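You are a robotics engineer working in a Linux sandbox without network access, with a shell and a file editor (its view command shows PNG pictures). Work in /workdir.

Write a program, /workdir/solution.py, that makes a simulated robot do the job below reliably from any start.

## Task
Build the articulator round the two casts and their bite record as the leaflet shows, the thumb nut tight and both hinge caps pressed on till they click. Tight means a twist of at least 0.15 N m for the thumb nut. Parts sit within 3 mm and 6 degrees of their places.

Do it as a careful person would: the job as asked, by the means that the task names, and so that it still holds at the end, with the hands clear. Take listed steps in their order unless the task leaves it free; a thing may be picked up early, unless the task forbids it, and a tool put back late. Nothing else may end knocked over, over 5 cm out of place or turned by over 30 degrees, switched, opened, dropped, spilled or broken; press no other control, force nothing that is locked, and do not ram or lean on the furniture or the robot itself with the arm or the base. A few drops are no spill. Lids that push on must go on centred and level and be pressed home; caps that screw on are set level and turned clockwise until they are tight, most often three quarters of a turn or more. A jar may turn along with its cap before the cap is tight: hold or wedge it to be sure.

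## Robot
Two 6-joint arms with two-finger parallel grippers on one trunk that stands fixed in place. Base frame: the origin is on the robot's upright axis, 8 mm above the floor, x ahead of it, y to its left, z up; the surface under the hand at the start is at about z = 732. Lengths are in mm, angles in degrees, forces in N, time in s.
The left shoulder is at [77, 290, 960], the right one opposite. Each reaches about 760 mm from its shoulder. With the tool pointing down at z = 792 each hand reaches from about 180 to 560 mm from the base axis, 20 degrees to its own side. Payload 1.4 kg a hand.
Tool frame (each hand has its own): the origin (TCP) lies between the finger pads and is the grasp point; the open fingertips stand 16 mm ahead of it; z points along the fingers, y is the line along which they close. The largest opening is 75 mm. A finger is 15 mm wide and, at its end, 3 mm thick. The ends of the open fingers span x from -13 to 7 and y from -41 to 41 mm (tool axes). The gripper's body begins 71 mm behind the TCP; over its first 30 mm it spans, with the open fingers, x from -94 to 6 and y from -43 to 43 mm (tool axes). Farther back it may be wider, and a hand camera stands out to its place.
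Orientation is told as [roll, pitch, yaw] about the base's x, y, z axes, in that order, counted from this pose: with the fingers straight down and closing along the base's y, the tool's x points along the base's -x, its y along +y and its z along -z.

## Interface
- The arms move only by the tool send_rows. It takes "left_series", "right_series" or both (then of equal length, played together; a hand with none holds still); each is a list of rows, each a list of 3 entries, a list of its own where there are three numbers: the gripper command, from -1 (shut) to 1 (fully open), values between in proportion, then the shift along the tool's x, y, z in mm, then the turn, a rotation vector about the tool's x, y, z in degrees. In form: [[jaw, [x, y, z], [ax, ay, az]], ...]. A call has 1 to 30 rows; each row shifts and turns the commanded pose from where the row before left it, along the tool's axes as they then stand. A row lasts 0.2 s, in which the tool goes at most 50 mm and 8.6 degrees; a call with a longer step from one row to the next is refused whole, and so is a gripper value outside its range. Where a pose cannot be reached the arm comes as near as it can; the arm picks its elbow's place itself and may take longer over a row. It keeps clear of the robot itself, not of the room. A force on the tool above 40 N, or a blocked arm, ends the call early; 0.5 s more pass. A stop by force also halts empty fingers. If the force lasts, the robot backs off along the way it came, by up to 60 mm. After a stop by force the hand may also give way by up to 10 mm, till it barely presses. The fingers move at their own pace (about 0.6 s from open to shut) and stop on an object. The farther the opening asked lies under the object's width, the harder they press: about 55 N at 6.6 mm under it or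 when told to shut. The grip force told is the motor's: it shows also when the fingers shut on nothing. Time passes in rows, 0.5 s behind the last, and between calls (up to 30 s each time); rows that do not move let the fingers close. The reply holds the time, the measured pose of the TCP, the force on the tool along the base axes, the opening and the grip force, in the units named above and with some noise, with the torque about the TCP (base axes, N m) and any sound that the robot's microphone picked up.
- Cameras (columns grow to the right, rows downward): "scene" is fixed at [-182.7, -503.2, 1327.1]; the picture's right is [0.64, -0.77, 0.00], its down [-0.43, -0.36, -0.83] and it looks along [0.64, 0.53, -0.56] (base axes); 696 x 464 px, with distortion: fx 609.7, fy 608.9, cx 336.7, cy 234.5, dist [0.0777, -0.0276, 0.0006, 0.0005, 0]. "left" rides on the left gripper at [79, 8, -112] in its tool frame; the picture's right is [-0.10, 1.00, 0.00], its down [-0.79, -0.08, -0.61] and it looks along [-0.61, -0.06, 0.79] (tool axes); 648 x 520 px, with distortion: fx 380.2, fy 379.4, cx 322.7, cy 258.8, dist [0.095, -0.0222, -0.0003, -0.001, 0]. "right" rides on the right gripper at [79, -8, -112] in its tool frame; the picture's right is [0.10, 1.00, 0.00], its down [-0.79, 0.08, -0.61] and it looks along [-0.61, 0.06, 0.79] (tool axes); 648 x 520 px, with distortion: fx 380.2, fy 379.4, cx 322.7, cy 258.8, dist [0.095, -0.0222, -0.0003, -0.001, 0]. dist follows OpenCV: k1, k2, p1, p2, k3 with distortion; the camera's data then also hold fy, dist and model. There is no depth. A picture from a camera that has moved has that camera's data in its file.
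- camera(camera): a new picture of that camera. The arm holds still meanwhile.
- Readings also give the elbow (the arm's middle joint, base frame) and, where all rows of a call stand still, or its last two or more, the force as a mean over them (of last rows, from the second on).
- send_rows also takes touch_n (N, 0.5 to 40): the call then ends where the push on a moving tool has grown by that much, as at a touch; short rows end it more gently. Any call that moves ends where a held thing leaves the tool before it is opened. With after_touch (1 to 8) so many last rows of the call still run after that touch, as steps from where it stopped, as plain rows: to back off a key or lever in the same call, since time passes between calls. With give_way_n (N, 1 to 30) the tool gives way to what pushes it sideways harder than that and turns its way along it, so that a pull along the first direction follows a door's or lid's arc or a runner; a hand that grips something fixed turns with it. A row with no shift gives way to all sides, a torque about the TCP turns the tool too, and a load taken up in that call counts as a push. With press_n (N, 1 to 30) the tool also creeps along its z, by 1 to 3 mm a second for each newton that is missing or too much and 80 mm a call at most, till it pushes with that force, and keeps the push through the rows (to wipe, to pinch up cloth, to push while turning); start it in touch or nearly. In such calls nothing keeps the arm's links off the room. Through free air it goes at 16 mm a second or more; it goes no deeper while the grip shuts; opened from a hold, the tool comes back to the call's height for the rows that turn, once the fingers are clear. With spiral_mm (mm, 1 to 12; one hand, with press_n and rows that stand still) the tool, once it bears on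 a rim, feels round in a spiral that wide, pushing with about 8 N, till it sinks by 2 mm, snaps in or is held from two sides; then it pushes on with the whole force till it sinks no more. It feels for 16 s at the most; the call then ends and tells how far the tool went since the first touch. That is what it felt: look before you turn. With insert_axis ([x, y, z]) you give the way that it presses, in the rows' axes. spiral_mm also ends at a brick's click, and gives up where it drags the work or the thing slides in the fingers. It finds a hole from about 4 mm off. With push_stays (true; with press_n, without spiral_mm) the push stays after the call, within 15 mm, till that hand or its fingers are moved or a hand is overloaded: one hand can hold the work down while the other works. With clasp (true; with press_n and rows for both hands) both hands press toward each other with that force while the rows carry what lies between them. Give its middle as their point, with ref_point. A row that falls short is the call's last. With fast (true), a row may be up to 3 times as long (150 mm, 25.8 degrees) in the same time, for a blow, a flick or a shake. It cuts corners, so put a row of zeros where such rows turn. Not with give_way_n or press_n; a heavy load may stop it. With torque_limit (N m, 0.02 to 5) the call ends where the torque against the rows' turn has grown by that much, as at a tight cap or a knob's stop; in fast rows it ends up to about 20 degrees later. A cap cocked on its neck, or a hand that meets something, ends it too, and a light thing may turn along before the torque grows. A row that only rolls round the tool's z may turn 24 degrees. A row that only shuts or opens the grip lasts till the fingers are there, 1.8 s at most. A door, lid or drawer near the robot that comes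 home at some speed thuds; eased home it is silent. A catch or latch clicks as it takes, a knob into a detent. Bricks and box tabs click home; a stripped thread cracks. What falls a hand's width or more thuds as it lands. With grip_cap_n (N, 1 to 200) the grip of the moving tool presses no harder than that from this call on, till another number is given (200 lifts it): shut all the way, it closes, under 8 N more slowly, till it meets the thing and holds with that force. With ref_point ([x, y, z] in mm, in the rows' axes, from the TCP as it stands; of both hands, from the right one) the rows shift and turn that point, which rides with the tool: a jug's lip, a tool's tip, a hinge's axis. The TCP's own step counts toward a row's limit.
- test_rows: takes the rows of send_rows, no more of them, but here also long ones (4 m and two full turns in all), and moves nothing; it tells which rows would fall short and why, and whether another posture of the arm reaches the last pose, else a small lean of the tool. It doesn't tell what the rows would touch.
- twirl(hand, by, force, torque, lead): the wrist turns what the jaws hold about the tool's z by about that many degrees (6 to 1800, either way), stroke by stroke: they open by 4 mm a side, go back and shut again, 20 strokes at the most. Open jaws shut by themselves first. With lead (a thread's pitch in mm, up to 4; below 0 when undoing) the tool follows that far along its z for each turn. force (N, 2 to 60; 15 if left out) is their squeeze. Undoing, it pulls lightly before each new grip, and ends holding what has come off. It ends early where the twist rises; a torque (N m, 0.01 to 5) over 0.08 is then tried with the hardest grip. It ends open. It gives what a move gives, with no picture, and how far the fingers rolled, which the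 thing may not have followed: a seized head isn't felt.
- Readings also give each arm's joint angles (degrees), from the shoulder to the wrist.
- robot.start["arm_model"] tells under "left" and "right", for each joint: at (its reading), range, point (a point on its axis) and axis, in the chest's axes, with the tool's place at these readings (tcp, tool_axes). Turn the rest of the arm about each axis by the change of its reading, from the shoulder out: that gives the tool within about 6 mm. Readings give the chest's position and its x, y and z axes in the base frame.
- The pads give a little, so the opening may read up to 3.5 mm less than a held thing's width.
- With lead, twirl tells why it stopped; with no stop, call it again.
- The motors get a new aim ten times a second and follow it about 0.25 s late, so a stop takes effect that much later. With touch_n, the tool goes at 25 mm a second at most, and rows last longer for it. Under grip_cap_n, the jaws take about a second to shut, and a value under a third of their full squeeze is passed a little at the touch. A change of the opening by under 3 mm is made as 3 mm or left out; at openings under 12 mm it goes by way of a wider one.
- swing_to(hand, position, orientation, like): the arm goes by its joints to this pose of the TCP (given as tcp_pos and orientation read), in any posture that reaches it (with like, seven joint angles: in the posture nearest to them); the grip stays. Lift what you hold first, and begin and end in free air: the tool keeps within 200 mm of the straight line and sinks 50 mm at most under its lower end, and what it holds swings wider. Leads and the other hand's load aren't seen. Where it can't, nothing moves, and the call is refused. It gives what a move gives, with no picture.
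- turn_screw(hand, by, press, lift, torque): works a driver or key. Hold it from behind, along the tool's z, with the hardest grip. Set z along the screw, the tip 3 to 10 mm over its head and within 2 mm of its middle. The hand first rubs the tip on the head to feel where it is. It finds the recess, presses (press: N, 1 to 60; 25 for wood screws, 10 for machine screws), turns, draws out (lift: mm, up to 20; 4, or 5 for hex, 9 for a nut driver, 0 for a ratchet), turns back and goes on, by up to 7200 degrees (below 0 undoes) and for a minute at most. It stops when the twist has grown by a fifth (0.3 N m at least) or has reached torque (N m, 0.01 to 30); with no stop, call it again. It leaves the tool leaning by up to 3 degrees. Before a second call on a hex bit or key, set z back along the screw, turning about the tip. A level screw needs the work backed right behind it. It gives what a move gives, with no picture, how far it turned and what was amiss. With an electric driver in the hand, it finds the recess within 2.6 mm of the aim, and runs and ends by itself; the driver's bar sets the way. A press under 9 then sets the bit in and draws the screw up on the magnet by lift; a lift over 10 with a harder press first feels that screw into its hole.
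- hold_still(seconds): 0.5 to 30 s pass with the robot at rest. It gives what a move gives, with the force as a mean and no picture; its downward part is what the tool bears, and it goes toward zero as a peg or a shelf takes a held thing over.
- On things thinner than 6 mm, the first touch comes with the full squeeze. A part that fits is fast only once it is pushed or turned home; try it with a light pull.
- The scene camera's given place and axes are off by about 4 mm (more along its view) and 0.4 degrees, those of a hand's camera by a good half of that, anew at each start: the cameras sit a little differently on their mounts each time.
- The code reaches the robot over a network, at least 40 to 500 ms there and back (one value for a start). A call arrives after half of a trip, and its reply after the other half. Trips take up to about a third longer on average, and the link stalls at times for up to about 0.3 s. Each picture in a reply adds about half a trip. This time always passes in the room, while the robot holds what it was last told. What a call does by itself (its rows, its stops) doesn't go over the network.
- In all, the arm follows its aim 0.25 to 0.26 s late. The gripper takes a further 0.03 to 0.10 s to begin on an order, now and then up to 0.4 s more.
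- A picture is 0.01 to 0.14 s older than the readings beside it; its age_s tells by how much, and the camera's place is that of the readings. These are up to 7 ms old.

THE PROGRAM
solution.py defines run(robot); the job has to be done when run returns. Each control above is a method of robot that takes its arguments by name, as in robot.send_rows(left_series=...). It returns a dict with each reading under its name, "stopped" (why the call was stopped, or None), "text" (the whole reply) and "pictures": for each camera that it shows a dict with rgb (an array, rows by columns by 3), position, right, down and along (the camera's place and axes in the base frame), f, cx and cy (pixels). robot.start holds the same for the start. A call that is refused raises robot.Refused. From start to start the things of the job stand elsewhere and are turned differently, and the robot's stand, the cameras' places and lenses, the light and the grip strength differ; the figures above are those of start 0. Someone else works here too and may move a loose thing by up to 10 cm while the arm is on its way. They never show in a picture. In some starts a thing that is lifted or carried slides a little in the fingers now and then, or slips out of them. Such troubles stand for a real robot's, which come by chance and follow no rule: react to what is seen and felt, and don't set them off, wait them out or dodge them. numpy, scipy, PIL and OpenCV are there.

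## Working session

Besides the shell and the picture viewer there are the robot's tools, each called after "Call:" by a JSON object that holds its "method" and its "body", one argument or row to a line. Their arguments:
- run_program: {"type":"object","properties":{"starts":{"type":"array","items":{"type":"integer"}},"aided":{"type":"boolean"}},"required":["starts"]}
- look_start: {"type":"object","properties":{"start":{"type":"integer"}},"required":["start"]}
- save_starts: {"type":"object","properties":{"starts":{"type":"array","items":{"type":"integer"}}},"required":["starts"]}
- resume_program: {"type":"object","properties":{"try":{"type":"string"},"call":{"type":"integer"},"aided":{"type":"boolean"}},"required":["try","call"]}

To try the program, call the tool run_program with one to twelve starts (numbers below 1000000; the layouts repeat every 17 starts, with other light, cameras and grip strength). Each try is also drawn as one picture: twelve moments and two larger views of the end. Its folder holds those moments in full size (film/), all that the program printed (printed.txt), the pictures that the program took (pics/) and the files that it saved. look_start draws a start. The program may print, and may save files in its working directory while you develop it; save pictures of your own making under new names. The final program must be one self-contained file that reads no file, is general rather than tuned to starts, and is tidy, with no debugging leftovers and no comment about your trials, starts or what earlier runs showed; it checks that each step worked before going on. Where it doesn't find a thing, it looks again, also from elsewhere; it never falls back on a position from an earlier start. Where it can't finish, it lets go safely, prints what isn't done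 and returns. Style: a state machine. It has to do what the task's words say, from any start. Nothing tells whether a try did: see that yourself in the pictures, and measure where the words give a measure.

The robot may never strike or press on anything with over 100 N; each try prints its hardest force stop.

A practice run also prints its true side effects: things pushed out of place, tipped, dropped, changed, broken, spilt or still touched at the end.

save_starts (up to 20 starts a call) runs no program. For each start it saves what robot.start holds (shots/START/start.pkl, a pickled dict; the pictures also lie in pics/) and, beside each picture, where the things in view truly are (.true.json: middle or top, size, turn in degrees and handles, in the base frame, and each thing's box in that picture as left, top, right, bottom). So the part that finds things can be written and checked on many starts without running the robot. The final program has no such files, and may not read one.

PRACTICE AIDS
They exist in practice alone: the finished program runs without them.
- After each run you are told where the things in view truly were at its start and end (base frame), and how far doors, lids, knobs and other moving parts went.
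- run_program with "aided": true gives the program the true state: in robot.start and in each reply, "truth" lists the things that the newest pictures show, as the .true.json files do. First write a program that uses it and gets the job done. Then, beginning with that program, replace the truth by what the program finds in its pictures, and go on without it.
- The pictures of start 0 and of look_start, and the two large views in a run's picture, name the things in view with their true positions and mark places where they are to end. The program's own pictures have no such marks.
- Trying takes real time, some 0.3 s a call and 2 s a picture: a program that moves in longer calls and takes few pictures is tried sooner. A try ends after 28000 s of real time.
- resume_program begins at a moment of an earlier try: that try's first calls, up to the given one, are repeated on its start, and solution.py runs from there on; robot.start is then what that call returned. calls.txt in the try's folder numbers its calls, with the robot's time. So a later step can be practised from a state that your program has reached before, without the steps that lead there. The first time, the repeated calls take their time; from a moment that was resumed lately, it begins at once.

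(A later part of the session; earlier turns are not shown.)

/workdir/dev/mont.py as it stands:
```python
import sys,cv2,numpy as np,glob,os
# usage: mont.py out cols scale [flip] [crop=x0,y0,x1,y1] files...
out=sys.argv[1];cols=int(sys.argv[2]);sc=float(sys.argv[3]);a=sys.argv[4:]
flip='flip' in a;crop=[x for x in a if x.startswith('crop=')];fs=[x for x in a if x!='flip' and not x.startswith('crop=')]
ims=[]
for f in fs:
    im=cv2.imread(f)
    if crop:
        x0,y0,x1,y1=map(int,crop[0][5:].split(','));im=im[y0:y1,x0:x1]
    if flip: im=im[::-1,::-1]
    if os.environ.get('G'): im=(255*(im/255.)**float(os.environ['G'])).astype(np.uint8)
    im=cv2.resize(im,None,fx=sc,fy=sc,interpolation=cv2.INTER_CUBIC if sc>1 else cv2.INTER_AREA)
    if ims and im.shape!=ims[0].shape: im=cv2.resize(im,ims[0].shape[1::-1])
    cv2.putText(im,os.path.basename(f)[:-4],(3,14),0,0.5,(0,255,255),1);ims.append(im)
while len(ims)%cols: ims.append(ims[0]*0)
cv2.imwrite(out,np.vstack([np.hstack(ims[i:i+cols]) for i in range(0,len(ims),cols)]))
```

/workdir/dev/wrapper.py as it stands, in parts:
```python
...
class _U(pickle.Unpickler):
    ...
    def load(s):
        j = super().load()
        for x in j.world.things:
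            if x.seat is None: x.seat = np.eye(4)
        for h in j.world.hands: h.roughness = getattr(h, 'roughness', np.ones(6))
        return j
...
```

```bash
cd /workdir && head -c 1500 runs/037_start36/printed.txt; sed -n 1,60p runs/037_start36/log.txt | cut -c1-220; ls runs/037_start36/v00*.jpg | head -20
```

```text
the bite record is nowhere to be seen
the bite record is nowhere to be seen
the bite record is nowhere to be seen
not done: the bite record is not fitted
not done: the upper cast is not fitted
not done: the left post is not fitted
not done: the right post is not fitted
not done: the arm is not fitted
not done: the thumb nut is not fitted
not done: the left cap is not fitted
not done: the right cap is not fitted
not done: the incisal pin is not fitted
calls 576 pics 225 clock 1442 cpu 169
PREPARE  #0 t=0 cpu=0
    follow #2 l 16 [ 314.  392. 1016.] q [-20. -13. 108.  60.  90.  -0.] err [-0.17  0.19  0.27  0.16 -0.15 -0.18] load [ 0.1  -0.1  -0.15 -0.09  0.    0.1 ] fr [0.27 0.83 0.82 0.7  0.6  0.57]
    jaws #3 (37.5,) 36.90 0.1 F [-0.4 -0.5 -1.4]
    jaws #5 (75.0,) 75.00 0.0 F [-0.2 -0.1 -1.5]
    follow #8 r 9 [ 315. -391. 1019.] q [-20. -13. 108.  60.  90.   0.] err [ 0.1  -0.12  0.07  0.02 -0.02  0.15] load [-0.06  0.07 -0.04 -0.01  0.01 -0.08] fr [0.32 0.84 0.77 0.68 0.6  0.62]
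    jaws #9 (37.5,) 37.20 0.1 F [ 0.7 -0.6  0.5]
    jaws #11 (75.0,) 75.00 0.1 F [0.5 0.2 0.6]
SURVEY  #12 t=18 cpu=0
    follow #13 l 14 [ 330.   90. 1005.] q [38. 12. 84. 71. 99. 37.] err [ 0.22  0.08 -0.09  0.   -0.02  0.11] load [-0.03 -0.15 -0.1  -0.09  0.01  0.04] fr [0.24 1.08 0.78 0.63 0.6  0.56]
  look #14 p5 l 0.3s 
    follow #15 l 4 [ 379.   60. 1011.] q [ 41.  16.  81.  61. 108.  37.] err [-0.02 -0.08 -0.08  0.07 -0.24  0.12] load [-0.01 -0.1  -0.05 -0.13  0.14  0.04] fr [0.24 1.15 0.79 0.7  0.64 0.56]
  look #16 p6 l 1.5s +ffra 60/76, +itab 72/100, +mpla 84/64
    follow #17 l 5 [297.  75. 989.] q [39. 18. 80. 83. 84. 42.] err [ 0.06 -0.03  0.04 -0.    0.71  0.13] load [-0.05 -0.09 -0.05 -0.13 -0.25 -0.03] fr [0.25 1.12 0.73 0.58 0.74 0.54]
  look #19 p7 l 1.4s ffra 65/56, mpla 82/85, +lcas 72/65, +brec 74/100
      surprise frame [ -3.69 -24.32   0.52  -2.58  -0.19  -0.38]
    follow #21 l 10 [289. 299. 990.] q [ 1.  2. 99. 81. 81. -1.] err [ 0.05  0.13 -0.11  0.24  0.01  0.4 ] load [-0.07 -0.16  0.01 -0.07 -0.2  -0.22] fr [0.26 0.96 0.75 0.61 0.73 0.59]
  look #22 p8 l 1.7s !ffra 14/55, !itab 49/100, mpla 62/100, !brec 4/100, +ucas 67/100, +tnut 68/71
    follow #23 l 5 [ 369.  291. 1031.] q [ 3. -5. 97. 62. 82.  0.] err [-0.24 -0.09 -0.17  0.32 -0.42 -0.49] load [ 0.07 -0.11  0.01 -0.25  0.03  0.05] fr [0.3  0.93 0.81 0.79 0.78 0.67]
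  look #24 p9 l 1.8s itab 60/100, mpla 65/100, ucas 61/100, !tnut 45/100
    follow #25 l 5 [ 400.  369. 1030.] q [-10.  12.  79.  70.  85.   7.] err [ 0.05  0.02  0.2  -0.06  0.25  0.15] load [ 0.04 -0.11 -0.1  -0.21 -0.11 -0.03] fr [0.31 1.1  0.82 0.76 0.75 0.65]
  look #26 p10 l 1.1s !ucas 10/100
    follow #27 l 6 [ 296.  417. 1017.] q [-20. -13. 108.  60.  90.   0.] err [ 0.02 -0.08 -0.29 -0.04  0.12  0.1 ] load [ 0.03 -0.07  0.06 -0.19 -0.17 -0.09] fr [0.31 0.82 0.88 0.79 0.74 0.66]
    follow #28 r 14 [ 330.  -91. 1003.] q [38. 12. 85. 71. 99. 37.] err [-0.01  0.28  0.18  0.11 -0.19 -0.06] load [-0.05 -0.09 -0.14 -0.07  0.11 -0.05] fr [0.32 1.06 0.77 0.6  0.63 0.63]
  look #29 p11 r 2.0s itab 65/76, mpla 98/100, lcas 62/79, +ffra 90/97, +llea 88/38, +ssta 83/95, +ucas 67/100, +aarm 66/89, +lcap 99/100
      surprise frame [-45.27  -4.25  -5.26   1.44  -2.32   1.94]
    follow #30 r 5 [ 379.  -58. 1009.] q [ 35.   5.  94.  54. 106.  31.] err [ 0.05  0.09 -0.06  0.13  0.04  0.21] load [-0.08 -0.13 -0.11 -0.14  0.09 -0.16] fr [0.32 1.03 0.82 0.69 0.63 0.66]
  look #31 p12 r 0.9s ffra 93/62, llea 86/73, ssta 98/54, lcas 63/80, ucas 69/100, lpos 93/83, rpos 87/60, aarm 80/28, !tnut 8/100, lcap 99/27, ipin 95/85
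      surprise frame [-0.28  0.19  0.72  0.07  0.12  0.14]
    follow #32 r 5 [292. -81. 991.] q [32.  8. 94. 75. 90. 31.] err [-0.   -0.03 -0.1  -0.08  0.29 -0.07] load [-0.08 -0.12 -0.11 -0.1  -0.07 -0.16] fr [0.32 1.01 0.76 0.58 0.67 0.66]
  look #33 p13 r 0.6s ffra 93/70, llea 90/25, ssta 94/29, mpla 98/100, ucas 63/57, rpos 85/28, aarm 85/87, lcap 99/100, +tnut 90/100
      surprise frame [-0.66 -0.75 -0.54 -0.01  0.18 -0.11]
    follow #34 r 10 [ 290. -300.  989.] q [-12.  -2. 105.  74.  90. -12.] err [ 0.01  0.07  0.16 -0.17 -0.07  0.02] load [-0.08 -0.12 -0.11 -0.1  -0.05 -0.18] fr [0.32 0.9  0.76 0.58 0.66 0.66]
  look #35 p14 r 0.6s ffra 96/49, ssta 98/75, !itab 15/58, lcas 72/60, lpos 84/85, rpos 97/92, aarm 71/67, lcap 99/100, ipin 93/85
      surprise frame [ 0.07 -3.1  -0.58 -0.11  0.2  -0.12]
    follow #36 r 5 [ 369. -292. 1032.] q [-10.  -9. 104.  56.  86. -10.] err [ 0.03 -0.28 -0.2   0.13  0.03 -0.18] load [-0.1   0.04 -0.11 -0.18 -0.06 -0.07] fr [0.32 0.83 0.82 0.74 0.67 0.69]
  look #37 p15 r 0.7s ffra 99/20, llea 91/48, ssta 98/69, lcas 72/57, lpos 82/88, rpos 94/93, aarm 75/51, lcap 94/100, ipin 91/85, +rcap 99/93
      surprise frame [ 0.03  1.04  0.31  0.04 -0.08  0.12]
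    follow #38 r 4 [ 400. -368. 1028.] q [-21.   8.  86.  63.  90.  -2.] err [-0.15 -0.21  0.76 -0.45 -0.14 -0.11] load [-0.02  0.15 -0.53  0.07  0.02 -0.01] fr [0.3  1.03 0.91 0.77 0.69 0.7 ]
  look #39 p16 r 0.6s ssta 97/66, lcas 62/55, lpos 71/88, rpos 90/93, lcap 94/45, rcap 97/100, ipin 90/85
    frame True False [445.8  51.4 770.6] -93.4 0.1
    leaflet True False [690.9  36.9 893. ] -95.4 0.0
    stand True False [ 563.2 -276.   769.9] 87.2 0.1
    incisal table False False [ 721.9 -165.9  765.8] -89.8 0.0
    mounting plate True False [455.8 224.9 764.9] 88.9 0.0
    lower cast True False [ 563.1 -232.3  774.4] 87.2 0.0
    bite record False False [352.5 310.1 760.4] 117.1 0.0
    upper cast True False [545.7 222.  784.7] -100.0 0.0
    left post True False [ 566.  -226.   820.7] -93.1 0.0
    right post True False [ 561.  -325.9  820.9] -93.0 0.1
    arm True False [ 406.3 -145.5  761. ] -96.1 0.2
    thumb nut True False [307.3  -9.7 761.6] -90.0 0.0
    left cap True False [ 473.6 -255.3  762.3] -90.0 0.0
    right cap True False [ 487.1 -391.5  762.3] -90.0 0.0
    incisal pin True False [ 564.2 -278.   817. ] -92.8 2.1
    bench 754.97
CHOOSE  #39 t=72 cpu=14
SEARCH incisal table #39 t=72 cpu=14
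    follow #40 r 14 [ 536. -121.  952.] q [ 18.  29.  78.  42. 106.  27.] err [ 0.11  0.23 -0.1  -0.16 -0.12  0.02] load [-0.08  0.02 -0.47  0.16  0.08 -0.02] fr [0.28 1.25 0.93 0.79 0.7  0.7 ]
  look #41 p17 r 0.4s llea 93/31, ssta 97/24, lpos 89/76, rpos 75/29, ipin 90/85
    follow #42 r 13 [ 567. -281.  954.] q [ -9.  36.  66.  51.  69. -41.] err [-0.04  0.08 -0.4   0.37  0.37  0.27] load [-0.05 -0.02 -0.25 -0.04 -0.13 -0.17] fr [0.28 1.29 0.87 0.72 0.75 0.74]
runs/037_start36/v0014.jpg
runs/037_start36/v0016.jpg
runs/037_start36/v0019.jpg
runs/037_start36/v0022.jpg
runs/037_start36/v0024.jpg
runs/037_start36/v0026.jpg
runs/037_start36/v0029.jpg
runs/037_start36/v0031.jpg
runs/037_start36/v0033.jpg
runs/037_start36/v0035.jpg
runs/037_start36/v0037.jpg
runs/037_start36/v0039.jpg
runs/037_start36/v0041.jpg
runs/037_start36/v0043.jpg
runs/037_start36/v0045.jpg
runs/037_start36/v0047.jpg
runs/037_start36/v0049.jpg
runs/037_start36/v0051.jpg
runs/037_start36/v0053.jpg
runs/037_start36/v0055.jpg
```

```bash
cd /workdir && python3 dev/mont.py /tmp/m.png 3 0.8 runs/037_start36/pics/0{18,20,24,28,30,33}_left.png
```

```text
(no output)
```

View /tmp/m.png

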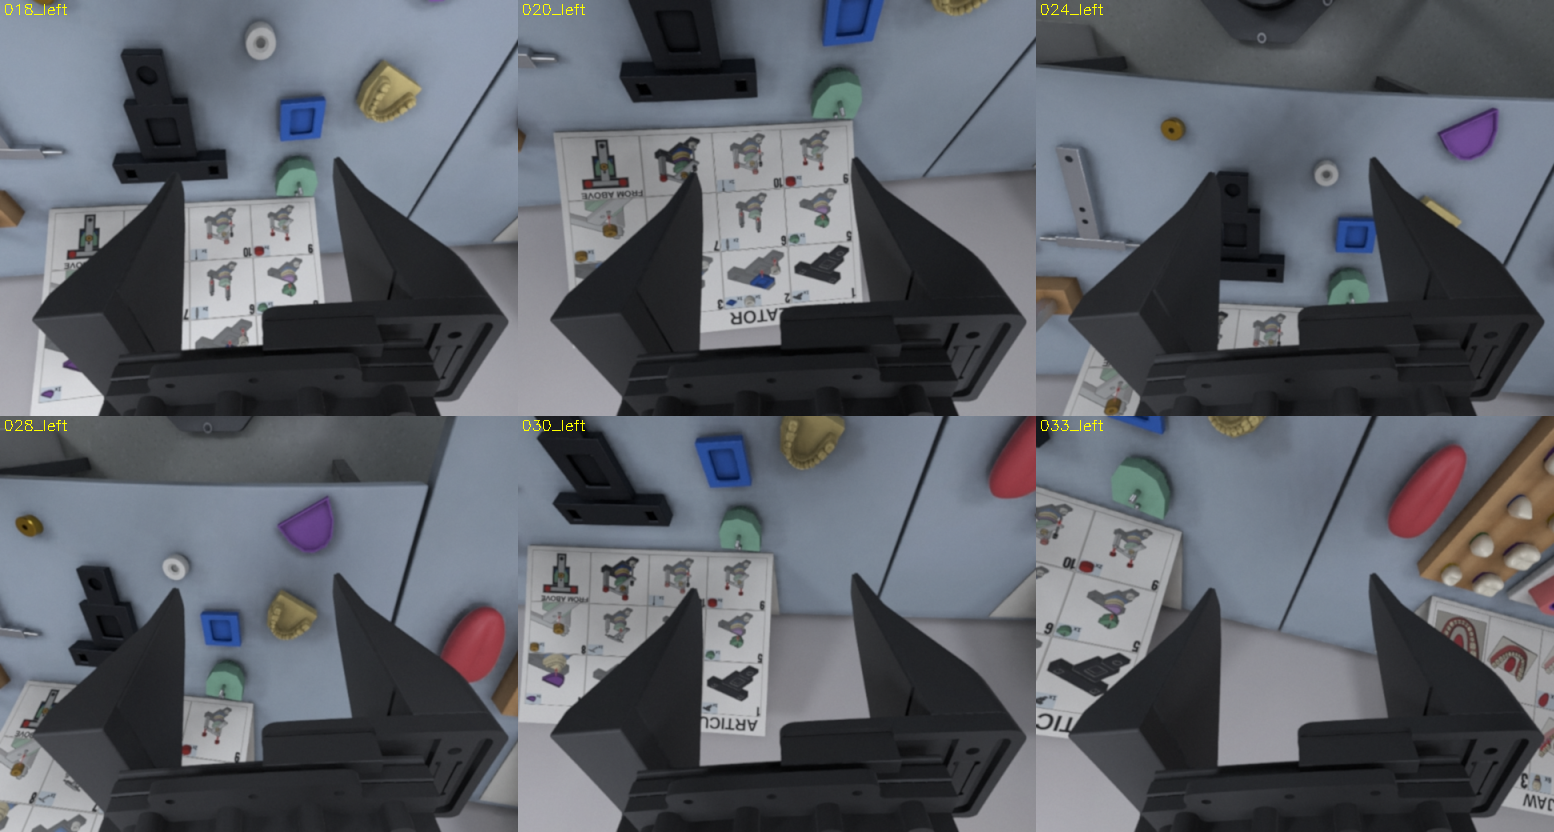

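```bash
cd /workdir && python3 dev/mont.py /tmp/m.png 2 0.62 runs/037_start36/v00{14,16,19,22}.jpg; python3 -c "
from PIL import Image;print(Image.open('/workdir/runs/037_start36/v0014.jpg').size)"; python3 - <<'E'
import pickle
c=pickle.load(open('/workdir/runs/037_start36/calls.pkl','rb'))
T={}
for w,a,r in c[:40]:
    for t in r.get('truth',[]): T.setdefault(t['name'],t)
for k,t in T.items(): print(k,t['centre'],t.get('yaw'))
E
```

```text
(972, 780)
incisal table [363.0, 120.0, 760.0] 28.0
mounting plate [459.0, 166.0, 759.0] -92.0
yellow lower cast [439.0, 263.0, 769.0] 55.0
bite record [325.0, 293.0, 755.0] 116.0
green upper cast [549.0, 162.0, 780.0] -101.0
fork post [563.0, -285.0, 816.0] -94.0
articulator arm [405.0, -202.0, 755.0] -97.0
incisal pin [560.0, -337.0, 812.0] -94.0
hinge cap [470.0, -313.0, 757.0] 94.0
thumb nut [308.0, -66.0, 756.0] 131.0
articulator frame [447.0, -7.0, 763.0] -94.0
post stand [560.0, -335.0, 764.0] -94.0
articulator leaflet [698.0, -22.0, 882.0] -95.0
model tongue [475.0, 488.0, 771.0] -94.0
model incisor [456.0, 581.0, 781.0] -94.0
model molar [404.0, 585.0, 779.0] -94.0
disinfectant spray bottle trigger [524.0, -633.0, 1100.0] None
disinfectant spray bottle [522.0, -664.0, 1032.0] -94.0
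```

View /tmp/m.png

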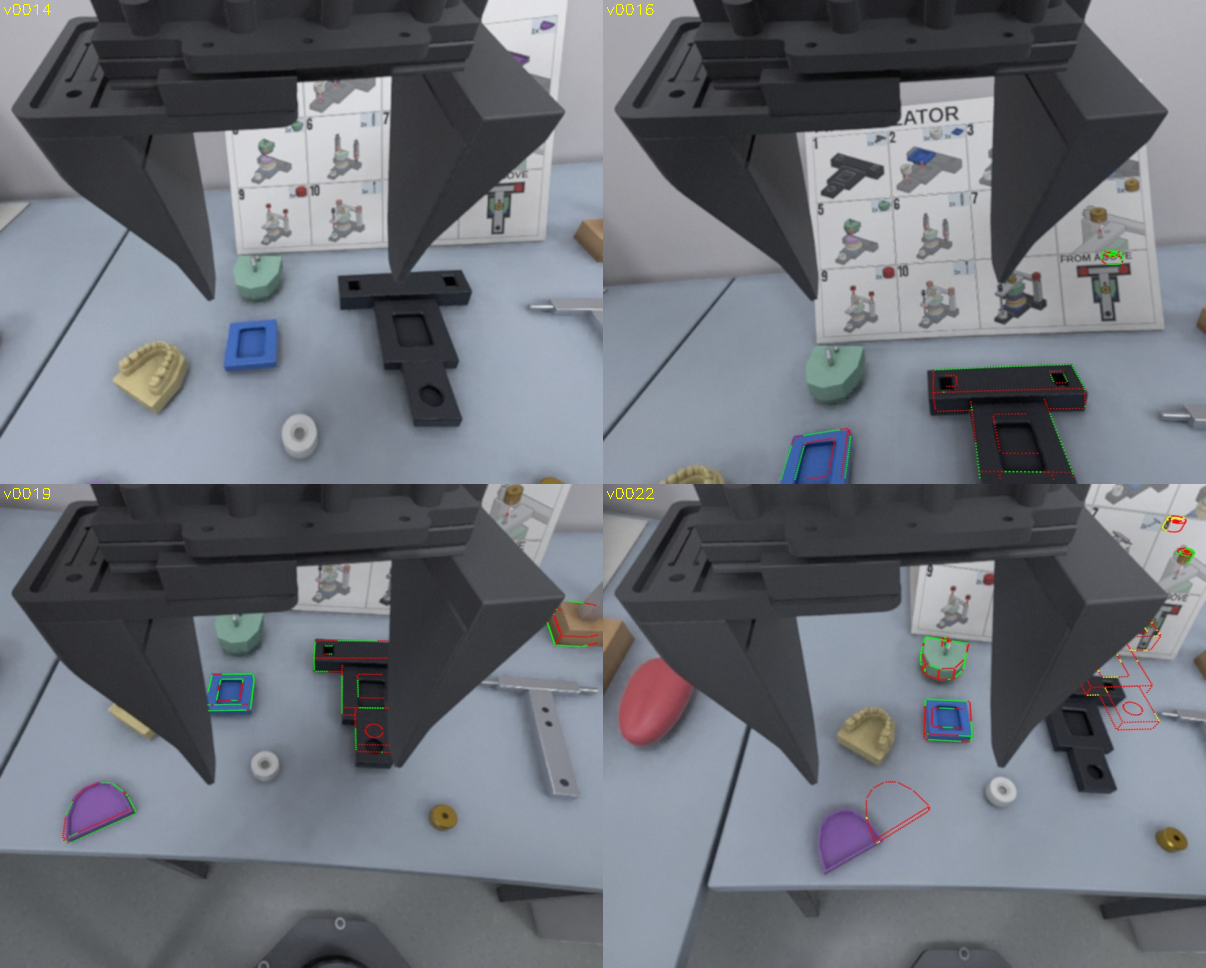

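```bash
cd /workdir && cat src/f_belief.py src/g_hand.py; cat dev/snap.py
```

```text
# ---------------------------------------------------------------------------
# What is known: one Kalman filter over the arms' errors and all poses
# ---------------------------------------------------------------------------

class Belief:
    def __init__(self):
        self.slots, self.doubt = {}, np.zeros((0, 0))

    def loosen(self, node, doubt, keep=0.0):
        """Forgets what is known of a node but for the share keep, and adds the doubt."""
        if node not in self.slots:
            self.slots[node] = slice(len(self.doubt), len(self.doubt) + len(doubt))
            self.doubt = np.pad(self.doubt, (0, len(doubt)))
        slot = self.slots[node]
        self.doubt[slot] *= keep
        self.doubt[:, slot] *= keep
        self.doubt[slot, slot] += doubt

    def relation(self, observer, node):
        """The node's pose in the observer's axes, and its slopes with respect to all errors."""
        slopes = np.zeros((6, len(self.doubt)))
        for sign, end in ((1, node), (-1, observer)):
            for link, slope in end.slopes():
                slopes[:, self.slots[link]] += sign * slope
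        placed = node.placed
        return inverse(observer.placed) @ placed, adjoint(inverse(placed)) @ slopes

    def expect(self, observer, node):
        at, slopes = self.relation(observer, node)
        return at, slopes @ self.doubt @ slopes.T

    def learn(self, observer, node, at, information, pull=0.0, floor=0.0):
        total = np.zeros(len(self.doubt))
        for _ in range(2):
            expected, slopes = self.relation(observer, node)
            shared = self.doubt @ slopes.T
            gain = shared @ np.linalg.inv(np.eye(6) + information @ (slopes @ shared + floor))
            step = gain @ (information @ (to_twist(inverse(expected) @ at) + slopes @ total) + pull) - total
            for link, slot in self.slots.items():
                link.correct(step[slot])
            total += step
        self.doubt -= gain @ information @ shared.T
        self.doubt = (self.doubt + self.doubt.T) / 2


class Node:
    """A pose that rides on a parent's pose."""

    def __init__(self, belief, parent, rest, doubt):
        self.belief = belief
        self.attach(parent, rest, doubt)

    def attach(self, parent, rest, doubt):
        self.parent, self.rest = parent, rest
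        self.belief.loosen(self, doubt)

    @property
    def placed(self):
        return self.parent.placed @ self.rest if self.parent else self.rest

    def slopes(self):
        return [(self, adjoint(self.placed))] + (self.parent.slopes() if self.parent else [])

    def correct(self, step):
        self.rest = self.rest @ from_twist(step)


class Errors:
    def __init__(self, belief, values, deviations):
        self.values = np.array(values, float)
        belief.loosen(self, np.diag(np.square(deviations)))

    def correct(self, step):
        self.values += step


JOINT_OFFSET = (0.6, 0.6, 0.8, 2.5, 2.5, 3.0)
JOINT_SAG = np.array([0, 0.2, 0, 0.3, 0, 0])
JOINT_PLAY = np.array([0.12, 0.05, 0.02, 0.03, 0.08, 0.05])
JOINT_WOBBLE = np.array([0.07, 0.08, 0.1, 0.15, 0.15, 0.2])


class Linkage:
    """Where an arm's tool truly is, from the motors' readings."""

    def __init__(self, belief, hand, joints):
        self.belief, self.hand, self.joints, self.play = belief, hand, joints, np.zeros(6)
        self.base = Errors(belief, np.zeros(3), np.full(3, 8.0))
        self.offset = Errors(belief, np.zeros(6), JOINT_OFFSET)
        self.sag = Errors(belief, JOINT_SAG, np.full(6, 0.3))
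        self.wobble = Errors(belief, np.zeros(6), JOINT_WOBBLE)

    def follow(self, joints):
        step = joints - self.joints
        self.joints, self.play = joints, np.clip(self.play - step, -JOINT_PLAY, JOINT_PLAY)
        keep = 0.97 * np.exp(-np.abs(step).sum() / 40)
        self.wobble.values *= keep
        self.belief.loosen(self.wobble, np.diag(JOINT_WOBBLE ** 2) * (1 - keep ** 2), keep)

    def error(self, joints):
        return self.offset.values + self.sag.values * levers(joints) + self.wobble.values + self.play

    def tool_at(self, joints):
        return shifted(forward(self.hand, joints + self.error(joints)), self.base.values)

    def joints_for(self, tool):
        joints = backward(self.hand, shifted(tool, -self.base.values))
        return joints - self.error(joints - self.offset.values)

    @property
    def placed(self):
        return self.tool_at(self.joints)

    def twists(self, joints):
        """The tool's twist in the base's axes for a degree of each joint."""
        points, axes, _ = chain(self.hand, joints + self.error(joints))
        return np.radians(np.c_[np.cross(points + self.base.values, axes), axes].T)

    def slopes(self):
        twists = self.twists(self.joints)
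        return [(self.base, np.eye(6, 3)), (self.offset, twists), (self.wobble, twists),
                (self.sag, twists * levers(self.joints))]


# ---------------------------------------------------------------------------
# Moving a soft arm exactly: commands lead the joints by their friction and load
# ---------------------------------------------------------------------------

class Setback(Exception):
    """A step did not work."""


CAMERA_MOUNT = {"left": from_twist([80.49, 7.14, -111.49, -0.4973, -0.54676, 1.60152]),
                "right": from_twist([79.49, -6.96, -111.98, -0.53443, -0.48377, 1.41511])}
STIFFNESS = np.radians([80, 80, 80, 10, 10, 10])              # N m per degree
FRICTION = np.array([0.3, 0.45, 0.2, 0.55, 0.6, 0.6])         # degrees that a moving joint trails
FRICTION_BY_WEIGHT = np.array([0, 1.0, 0.52, 0.3, 0, 0])      # and more, the more weight it bears
SMALLEST_STEP = np.array([0.25, 0.17, 0.6, 0.14, 0.15, 0.5])  # degrees; smaller steps are lost in stick and slip
NO_FORCE = np.zeros(3)


class Hand:
    def __init__(self, robot, belief, name):
        self.robot, self.name = robot, name
        self.reply = robot.start
        self.linkage = Linkage(belief, name, self.read_joints())
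        self.tool = Node(belief, self.linkage, np.eye(4), spread(0.5, 0.1))
        self.camera = Node(belief, self.tool, CAMERA_MOUNT[name], spread(2.5, 0.25))
        self.told_mount = inverse(self.read_pose()) @ View(robot.start["pictures"][name]).told
        self.command, self.load, self.roughness = self.joints, np.zeros(6), np.ones(6)
        self.opening, self.squeeze = WIDE_OPEN, 30.0
        self.in_step, self.sounds = False, []
        self.other = None

    def reading(self, what):
        return np.array(self.reply[f"{self.name}_{what}"], float)

    def read_pose(self):
        turn = Rotation.from_euler("xyz", self.reading("orientation"), degrees=True)
        return pose(self.reading("tcp_pos"), turn.as_matrix() @ DOWNWARD)

    def read_joints(self):
        """The joint angles, with the rounding of their readings taken out by way of the pose's."""
        joints, told = np.delete(self.reading("joint angles"), 2), self.read_pose()
        points, axes, tool = chain(self.name, joints)
        slopes = np.c_[np.radians(np.cross(axes, tool[:3, 3] - points)), axes, np.eye(6)].T
        misses = np.r_[told[:3, 3] - tool[:3, 3], np.degrees(to_twist(told @ inverse(tool))[3:]), np.zeros(6)]
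        return joints + np.linalg.lstsq(slopes, misses, rcond=None)[0]

    @property
    def joints(self):
        return self.linkage.joints

    @property
    def gap(self):
        return float(self.reading("finger_gap"))

    @property
    def blocked(self):
        return norm(self.reading("ft_force")) > 12

    def joints_for(self, tool):
        return self.linkage.joints_for(tool @ inverse(self.tool.rest))

    def tool_at(self, joints):
        return self.linkage.tool_at(joints) @ self.tool.rest

    def friction_at(self, joints):
        return self.roughness * (FRICTION + FRICTION_BY_WEIGHT * np.abs(levers(joints)))

    def take(self, reply):
        self.reply = reply
        self.sounds += re.findall("snap|click|pop", str(reply.get("heard")))
        self.linkage.follow(self.read_joints())

    def picture(self):
        view = View(self.robot.camera(camera=self.name)["pictures"][self.name])
        self.linkage.follow(backward(self.name, view.told @ inverse(self.told_mount)))
        return view

    def synchronise(self):
        """Makes the commanded pose a known one; rows only tell steps from it."""
        if self.in_step:
            return
        here = self.read_pose()
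        try:
            self.take(self.robot.swing_to(hand=self.name, position=self.reading("tcp_pos").tolist(),
                                          orientation=self.reading("orientation").tolist()))
            self.in_step = True
        except self.robot.Refused:
            return
        self.command = backward(self.name, here)

    def rows_to(self, command):
        for count in itertools.count(1):
            poses = [forward(self.name, joints) for joints in np.linspace(self.command, command, count + 1)]
            steps = np.array([to_twist(inverse(a) @ b) for a, b in zip(poses, poses[1:])])
            if norm(steps[:, :3]).max() < 48 and norm(steps[:, 3:]).max() < np.radians(8.4):
                self.command, jaw = command, 2 * self.opening / WIDE_OPEN - 1
                return [[jaw, step[:3].tolist(), np.degrees(step[3:]).tolist()] for step in steps]

    def send(self, commands):
        rows = [row for command in commands for row in self.rows_to(command)]
        for first in range(0, len(rows), 30):
            series = {f"{self.name}_series": rows[first:first + 30]}
            self.take(self.robot.send_rows(**series, grip_cap_n=self.squeeze))
            reasons = [f"{key}: {text}" for key, text in self.reply.items()
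                       if text and (key.startswith("stopped") or "out of reach" in key)]
            if reasons:
                self.command, self.in_step = self.joints, False
                raise Setback(reasons[0])

    def follow(self, path, force=NO_FORCE, point=PAD, free=True):
        """Goes through these joint angles and comes to rest, all the while pushing with the force at a point of the tool."""
        before, path = self.joints, np.vstack([self.joints, path, *[path[-1]] * 3])
        way, friction = np.tanh(np.diff(path[:-3], axis=0) / 0.02), self.friction_at(path[-1])
        lead = friction * np.vstack([0.8 * way[0], way, way[-1], way[-1], 0.4 * way[-1]])
        if force.any():
            lead += [self.lead_for(joints, point, force) for joints in path]
        self.send(path + self.load + lead)
        if free and not self.blocked:
            steady = np.abs(way[-3:].mean(0)) > 0.95
            short = np.clip(path[-1] - self.joints, -1, 1) * steady * np.where(np.abs(path[-1] - before) > 1.5, 1, 0.6)
            self.load = np.clip(self.load + 0.55 * short, -2.5, 2.5)
            self.roughness = np.clip(self.roughness + 0.15 * short * way[-1] / friction, 0.7, 1.6)

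    def line(self, start, goal, pace):
        """Joint angles along a straight way between two sets of them, pace mm apart."""
        a, b = self.tool_at(start), self.tool_at(goal)
        count = int(max(norm(b[:3, 3] - a[:3, 3]), 4 * np.abs(goal - start).max()) / pace) + 1
        swung = np.linspace(start, goal, count + 1)[1:]
        straight = np.array([self.joints_for(pose(position, self.tool_at(joints)[:3, :3]))
                             for joints, position in zip(swung, np.linspace(a[:3, 3], b[:3, 3], count + 1)[1:])])
        return straight if min(map(leeway, straight)) > -1 else swung

    def glide(self, goal, pace=8.0, free=True):
        joints = self.joints_for(goal)
        if leeway(joints) < -4:
            raise Setback("the arm does not reach there")
        self.follow(self.line(self.joints, joints, pace), free=free)

    def missing(self, goal, point):
        """The shift of a point of the tool, and the turn, that would bring the tool to the goal."""
        here = self.tool.placed
        return np.r_[apply(goal, point) - apply(here, point), to_twist(goal @ inverse(here))[3:]]

    def lead_for(self, joints, point, force, twist=0.0):
        """The lead of the joints for a force at a point of the tool and a twist about the upright."""
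        torques = joint_torques(self.name, joints, force, apply(forward(self.name, joints), point))
        return (torques + twist * chain(self.name, joints)[1][:, 2]) / STIFFNESS

    def step_to(self, goal, point, slack=1.0):
        """The joints' step to a goal near by; where the elbow or the trunk joint would jump, the wrist makes up for it."""
        twists = self.linkage.twists(self.joints)
        twists[:3] += np.cross(twists[3:].T, apply(self.tool.placed, point)).T
        weights, missing, moving = np.array([1, 1, 0.6, 30, 30, 50]), self.missing(goal, point), np.ones(6, bool)
        for joint in (2, 0, 0):
            step = np.linalg.lstsq(weights[:, None] * twists * moving, weights * missing, rcond=1e-6)[0]
            moving[joint] = abs(step[joint]) > SMALLEST_STEP[joint]
        moving &= np.abs(step) > SMALLEST_STEP * [1, slack, 1, slack, slack, slack]
        return moving * (step + np.sign(step) * JOINT_PLAY + self.linkage.play)

    def creep(self, goal, point, force=NO_FORCE, free=True):
        path = np.linspace(self.joints, self.joints + self.step_to(goal, point), 3)[1:]
        self.follow(path, force, point, free)

    def settle(self, goal, point=PAD, slack=1.0):
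        for _ in range(6):
            step = self.step_to(goal, point, slack)
            if not step.any():
                return
            if np.abs(step).max() > 3:
                self.glide(goal)
            else:
                self.creep(goal, point)
            if self.blocked:
                self.relax()
                raise Setback("the hand has met something")

    def lean(self, path, push, point=PAD, twist=0.0):
        """Aims at these joint angles in turn, pushing down at a point of the tool and twisting clockwise."""
        commands = [joints + self.load + self.lead_for(joints, point, -push * UP, -twist) for joints in path]
        self.send(commands if len(commands) > 1 else [(self.command + commands[0]) / 2, commands[0]])

    def relax(self):
        self.lean([self.joints], 0.0)

    def set_jaws(self, opening, squeeze=None):
        self.opening, self.squeeze = float(np.clip(opening, 0, WIDE_OPEN)), squeeze or self.squeeze
        self.send([self.command] * (3 if opening else 7))


"""from snap import * ; job=load('runs/X/s....pkl')"""
import sys,os,glob,json,re,pickle,time
os.environ['OPENBLAS_NUM_THREADS']='1'
text=''.join(open(f).read()+'\n' for f in sorted(glob.glob('/workdir/src/*.py')))+open('/workdir/dev/wrapper.py').read()
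open('/tmp/all.py','w').write(text);exec(compile(text,'/tmp/all.py','exec'))
def pic(f):
    d=json.load(open(f[:-3]+'json'));d['rgb']=cv2.imread(f)[...,::-1];return d
class Fake:
    Refused=RuntimeError;pics=0;clock=0;truth=[];n=0
    def camera(s,camera): return {'pictures':{camera:pic(s.file)}}
def load(f):
    u=_U(open(os.path.join('/workdir',f),'rb'));u.spy=Fake();j=u.load();globals()['JOB']=j
    for h in j.world.hands: h.sounds=[]
    return j
```

```bash
cd /workdir && sed -n 1,211p src/c_parts.py
```

```text
# ---------------------------------------------------------------------------
# The gripper
# ---------------------------------------------------------------------------

WIDE_OPEN, HALF_OPEN, SPARE_OPENING = 75.0, 42.0, 16.0
PAD = np.array([0.0, 0.0, 10.0])
FINGER_OUTER = np.array([(6.0, 2.8, 14.3), (6.16, 7.53, -12.72), (6.4, 23.14, -50.6)])
FINGER_INNER = np.array([(5.4, 0.03, 14.46), (-5.13, 0.0, 14.52), (-18.7, 0.08, -0.82), (-45.8, 1.96, -30.6)])
FINGER_SECTIONS = ((15, -5.3, 0, 2.8), (-13, -30, 0.5, 7.5), (-55, -69, 2, 25), (-70, -84, 2, 25))


def finger_outlines(gap):
    shape = Shape(1.5)
    for side in (1, -1):
        outer, inner = ((line + [0, gap / 2, 0]) * [1, side, 1] for line in (FINGER_OUTER, FINGER_INNER))
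        toward = unit(np.array([79, -side * gap / 2, -100.0]))
        tip = np.array([outer[0] + [0, 0.6 * side, 0.58], inner[0] + [0, -0.6 * side, 0.58]])
        shape.contour(outer, [0, side, 0], toward).contour(tip, UP, toward, 3).contour(inner, [0, -side, 0], toward)
    return shape


@functools.lru_cache(maxsize=None)
def gripper_shape(gap):
    shape = Shape()
    for side in (1, -1):
        for pair in zip(FINGER_SECTIONS, FINGER_SECTIONS[1:]):
            shape.solid([(x, side * (gap / 2 + y), z) for z, back, *ys in pair for x in (6.2, back) for y in ys])
    return shape.solid(list(itertools.product((-94, 6), (-50, 50), (-100, -67))))


# ---------------------------------------------------------------------------
# The parts. Each has its origin under its middle, x toward the hinge, z up
# ---------------------------------------------------------------------------

CAST = mirrored([(28.5, 29), (-1.5, 29), (-22.5, 19), (-28.5, 0)])
TEETH_OUTSIDE = mirrored([(18, 26.9), (0, 23.2), (-14, 17.7), (-20.7, 8), (-22.3, 0)])
TEETH_INSIDE = mirrored([(17, 15), (0, 11), (-10, 8), (-15, 4), (-17, 0)])


def frame_shape():
    shape = Shape(3).prism(rectangle(47.6, 84, 74), 3.2, 28, 1.9, foot=0.7)
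    shape.prism(rectangle(-30, 48.6, 36), 3.2, 18.3, 1.9, foot=0.7)
    shape.prism(rectangle(-84, -29, 20), 3.2, 18.4, 1.9, foot=0.7)
    shape.hole(rectangle(-12.3, 29.3, 16.45), 18.3, 0.3, 1.6).hole(circle(9.7, -63.1), 18.4, 0.3, 1.7)
    for y in (55.1, -55.1):
        shape.hole(rectangle(57.5, 74.1, 6.5, y), 28, 0.3, 1.5)
    return shape


def incisal_table_shape():
    shape = Shape(shade=6.9).prism(circle(15), 7, 22, 1).prism(circle(9), 0, 7, top=0, crease=0.5)
    return shape.hole(circle(7.9), 22, 0.3).hole(circle(4.9), 22, 0.3, 3.2)


def plate_shape():
    shape = Shape(2, "blue", 7.9).prism(rectangle(-27, 27, 27), 8, 20, 1.7)
    shape.prism(rectangle(-20, 20, 16), 0, 8, 1, top=0, side=0.3, foot=0.3, crease=1)
    return shape.hole(rectangle(-18.7, 18.7, 14.5), 20, 0.3, 1.8)


def with_teeth(shape, roots, tips):
    for a, b, c, d in zip(TEETH_OUTSIDE, TEETH_OUTSIDE[1:], TEETH_INSIDE, TEETH_INSIDE[1:]):
        shape.solid([(*corner, z) for corner in (a, b, c, d) for z in (roots, tips)])
        a, b = np.r_[a, tips], np.r_[b, tips]
        shape.edge(a, b, np.sign(tips - roots) * UP, np.cross(unit(b - a), UP), 2.6, 0, 0.3)
    return shape


def lower_cast_shape():
    shape = Shape(2, "yellow", 7.9).prism(CAST, 8, 23.4, 0.5, crease=0.5)
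    return with_teeth(shape.prism(rectangle(-18, 18, 14), 0, 8, top=0, side=0.3, foot=0.3, crease=1), 23.4, 39.1)


def record_shape():
    outline = mirrored([(24, 31.4), (-0.3, 27.1), (-17, 18.2), (-23.9, 7.3)])
    return Shape(2, "purple").prism(outline, 0, 11, 0.1, crease=0.2)


def upper_cast_shape():
    shape = with_teeth(Shape(2, "green", 16).prism(CAST, 16.5, 36, 0.5, crease=0.5), 16.5, 0)
    shape.prism(circle(2.95, 0.6, n=16), 46, 59.6, foot=0, top=0.3, side=0.3)
    return shape.prism(circle(3, 19.6, n=16), 41.6, 42.6, foot=0, side=0, top=0.2, crease=1)


def post_shape():
    shape = Shape().prism(rectangle(-11, 11, 9), 20, 96, 1.3, crease=0.5, foot=0.5)
    shape.prism(rectangle(-8, 8, 6), 0, 20, 0.5, top=0, side=0.5, foot=0.3)
    angles = np.linspace(-1.05, 1.05, 8)
    for side in (1, -1):
        shape.prism(side * 9 * np.c_[np.cos(angles), np.sin(angles)], 96, 112, foot=0, top=0.3, side=0.6)
    return shape


def arm_shape():
    shape = Shape().prism(rectangle(-75, 60, 12.9), 0.4, 12, 1.25, foot=0.5, crease=0.25)
    shape.prism(rectangle(59.5, 74.8, 45), 0.2, 11.9, 0.8, foot=0.5, crease=0.25)
    for ends in ((45, 66.5), (-66.5, -45)):
        shape.prism(circle(3.65, n=16), *ends, top=0.3, side=0.3, foot=0.3, crease=0, at=pose((67, 0, 6), rot("x", -90)))
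    for radius, x in ((3.8, 29), (3.8, 10), (4.5, -61.3)):
        shape.hole(circle(radius, x, n=16), 12, 1.5)
    return shape


def nut_shape():
    return Shape().prism(circle(12.3), 0, 13.3).hole(circle(11.35), 14.4).hole(circle(3.15, n=16), 14.4, 1)


def cap_shape():
    return Shape(2, "red").prism(circle(13.9), 0, 14.9, 0.6, crease=0).hole(circle(9.2), 0, 1, 0.1, -UP)


def pin_shape():
    shape = Shape().prism(circle(8.9), 94, 114, 0.8, crease=0)
    return shape.prism(circle(4, n=16), 0, 95, top=0, foot=0, side=0.7)


def leaflet_shape():
    board = pose((-96, 0, 2), rot("y", -60))
    shape = Shape(8).prism(rectangle(0, 297, 210), -3.5, 0, crease=0, at=board)
    lines = [[(x, -201, 0), (x, 201, 0)] for x in (7.5, 93, 180, 266.5)]
    lines += [[(7.5, y, 0), (266.5, y, 0)] for y in (-201, -101, 0, 101, 201)]
    for line in lines:
        shape.contour(apply(board, line), [1, 1, 1], board[:3, 2], 0.5)
    return shape.prism(rectangle(-90, 96, 200), 0, 3, top=0, side=0, foot=0)


@dataclass(frozen=True)
class Grip:
    """The fingers close across the part, turned by yaw, at x, on a band round the height level; their tips go down to low."""
    width: float
    level: float
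    low: float
    x: float = 0.0
    yaw: float = 0.0
    cost: float = 0.0

    @property
    def opening(self):
        return min(self.width + SPARE_OPENING, WIDE_OPEN)


def both_ways(*grips):
    return tuple(replace(grip, yaw=grip.yaw + turn) for grip in grips for turn in (0, 180))


@dataclass(frozen=True, eq=False)
class Kind:
    shape: Shape
    colour: str = None
    period: float = 360.0       # the turn after which it looks the same; ROUND for any turn
    grips: tuple = ()
    squeeze: float = 25.0       # N
    mouth: float = 8.0          # how far above its seat it first meets what takes it
    lead: tuple = (0, 0, 0)     # the point of it that goes in first
    proud: float = 3.5          # how far above its seat it may stand when it is let go
    play: float = 0.6           # how far it tends to lie off the middle of what takes it
    reversible: bool = False    # whether it is the same upside down
    twins: tuple = ()           # other poses in which it looks nearly the same

    def stances(self):
        """The different ways in which it can lie on the bench, upright first."""
        turns = [rot("z", yaw) @ rot("x", flip) for yaw in np.arange(0, 360, self.period)
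                 for flip in ((0, 180) if self.reversible else (0,))]
        downs = [-UP]
        for down in self.shape.footings:
            if cdist([turn @ down for turn in turns], downs).min() > 0.15:
                downs.append(down)
        return [self.shape.lying(rot("y", np.degrees(np.arccos(-z))) @ rot("z", -np.degrees(np.arctan2(y, x))))
                for x, y, z in downs]

    def yaws(self, stance, step):
        return np.arange(0, self.period if abs(stance[2, 2]) > 0.999 else 360, step)


ROUND = 15.0
FRAME = Kind(frame_shape(), "black")
LEAFLET = Kind(leaflet_shape(), twins=(upright(0, 100.5, 0, 0), upright(0, -100.5, 0, 0)))
STAND = Kind(Shape(3, "wood").prism(rectangle(-25, 25, 75), 0.2, 30, 1.5), "wood", 180)
INCISAL_TABLE = Kind(incisal_table_shape(), "ivory", ROUND, (Grip(30, 14.5, 10),), mouth=7)
PLATE = Kind(plate_shape(), "blue", 180, (Grip(54, 14, 10.5), Grip(54, 14, 10.5, yaw=90, cost=0.3)),
             twins=(upright(0, 0, 0, 90),))
LOWER_CAST = Kind(lower_cast_shape(), "yellow", 360, both_ways(Grip(58, 16, 11, x=7), Grip(57, 16, 11, yaw=90, cost=1)), 35)
RECORD = Kind(record_shape(), "purple", 360, both_ways(Grip(48, 5.5, 2.2, yaw=90), Grip(59, 5.5, 2.2, x=8, cost=1)),
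              15, 3.5, proud=1.8, play=np.inf, reversible=True)
UPPER_CAST = Kind(upper_cast_shape(), "green", 360, both_ways(Grip(58, 26, 20, x=7), Grip(57, 26, 20, yaw=90, cost=1)),
                  35, 3.5, proud=1.8, play=np.inf)
POST = Kind(post_shape(), None, 180, (Grip(18, 78, 72), Grip(22, 78, 72, yaw=90)), 40, 20, proud=8)
ARM = Kind(arm_shape(), None, 360, both_ways(Grip(26, 6, 2.5, x=19)), 50, 24, (10, 0, 0), 3.2, reversible=True)
NUT = Kind(nut_shape(), "brass", ROUND, (Grip(24, 7, 3),), 35, 12, proud=8.5, reversible=True)
CAP = Kind(cap_shape(), "red", ROUND, (Grip(27, 7.5, 3.5),), 30, 8, proud=4.2)
PIN = Kind(pin_shape(), None, ROUND, (Grip(18, 104, 97),), 35, 88, proud=5)

# The leaflet's steps: each part's name and kind, its seat on the frame, and what it goes onto.
STEPS = (
    ("incisal table", INCISAL_TABLE, (-62.8, 0, 10.3), "frame"),
    ("mounting plate", PLATE, (8.8, 0, 10), "frame"),
    ("lower cast", LOWER_CAST, (8.5, 0, 22), "mounting plate"),
    ("bite record", RECORD, (6, 0, 58.5), "lower cast"),
    ("upper cast", UPPER_CAST, (8.5, 0, 65.5), "bite record"),
    ("left post", POST, (66, 55, 8), "frame"),
    ("right post", POST, (66, -55, 8), "frame"),
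    ("arm", ARM, (-1, 0, 102), "upper cast"),
    ("thumb nut", NUT, (9, 0, 114), "upper cast"),
    ("left cap", CAP, (66, 55, 115.3), "left post"),
    ("right cap", CAP, (66, -55, 115.3), "right post"),
    ("incisal pin", PIN, (-62.3, 0, 26), "arm"),
)
IN_STAND = {"left post": (0, 50, 10), "right post": (0, -50, 10), "incisal pin": (0, 0, 5)}
```

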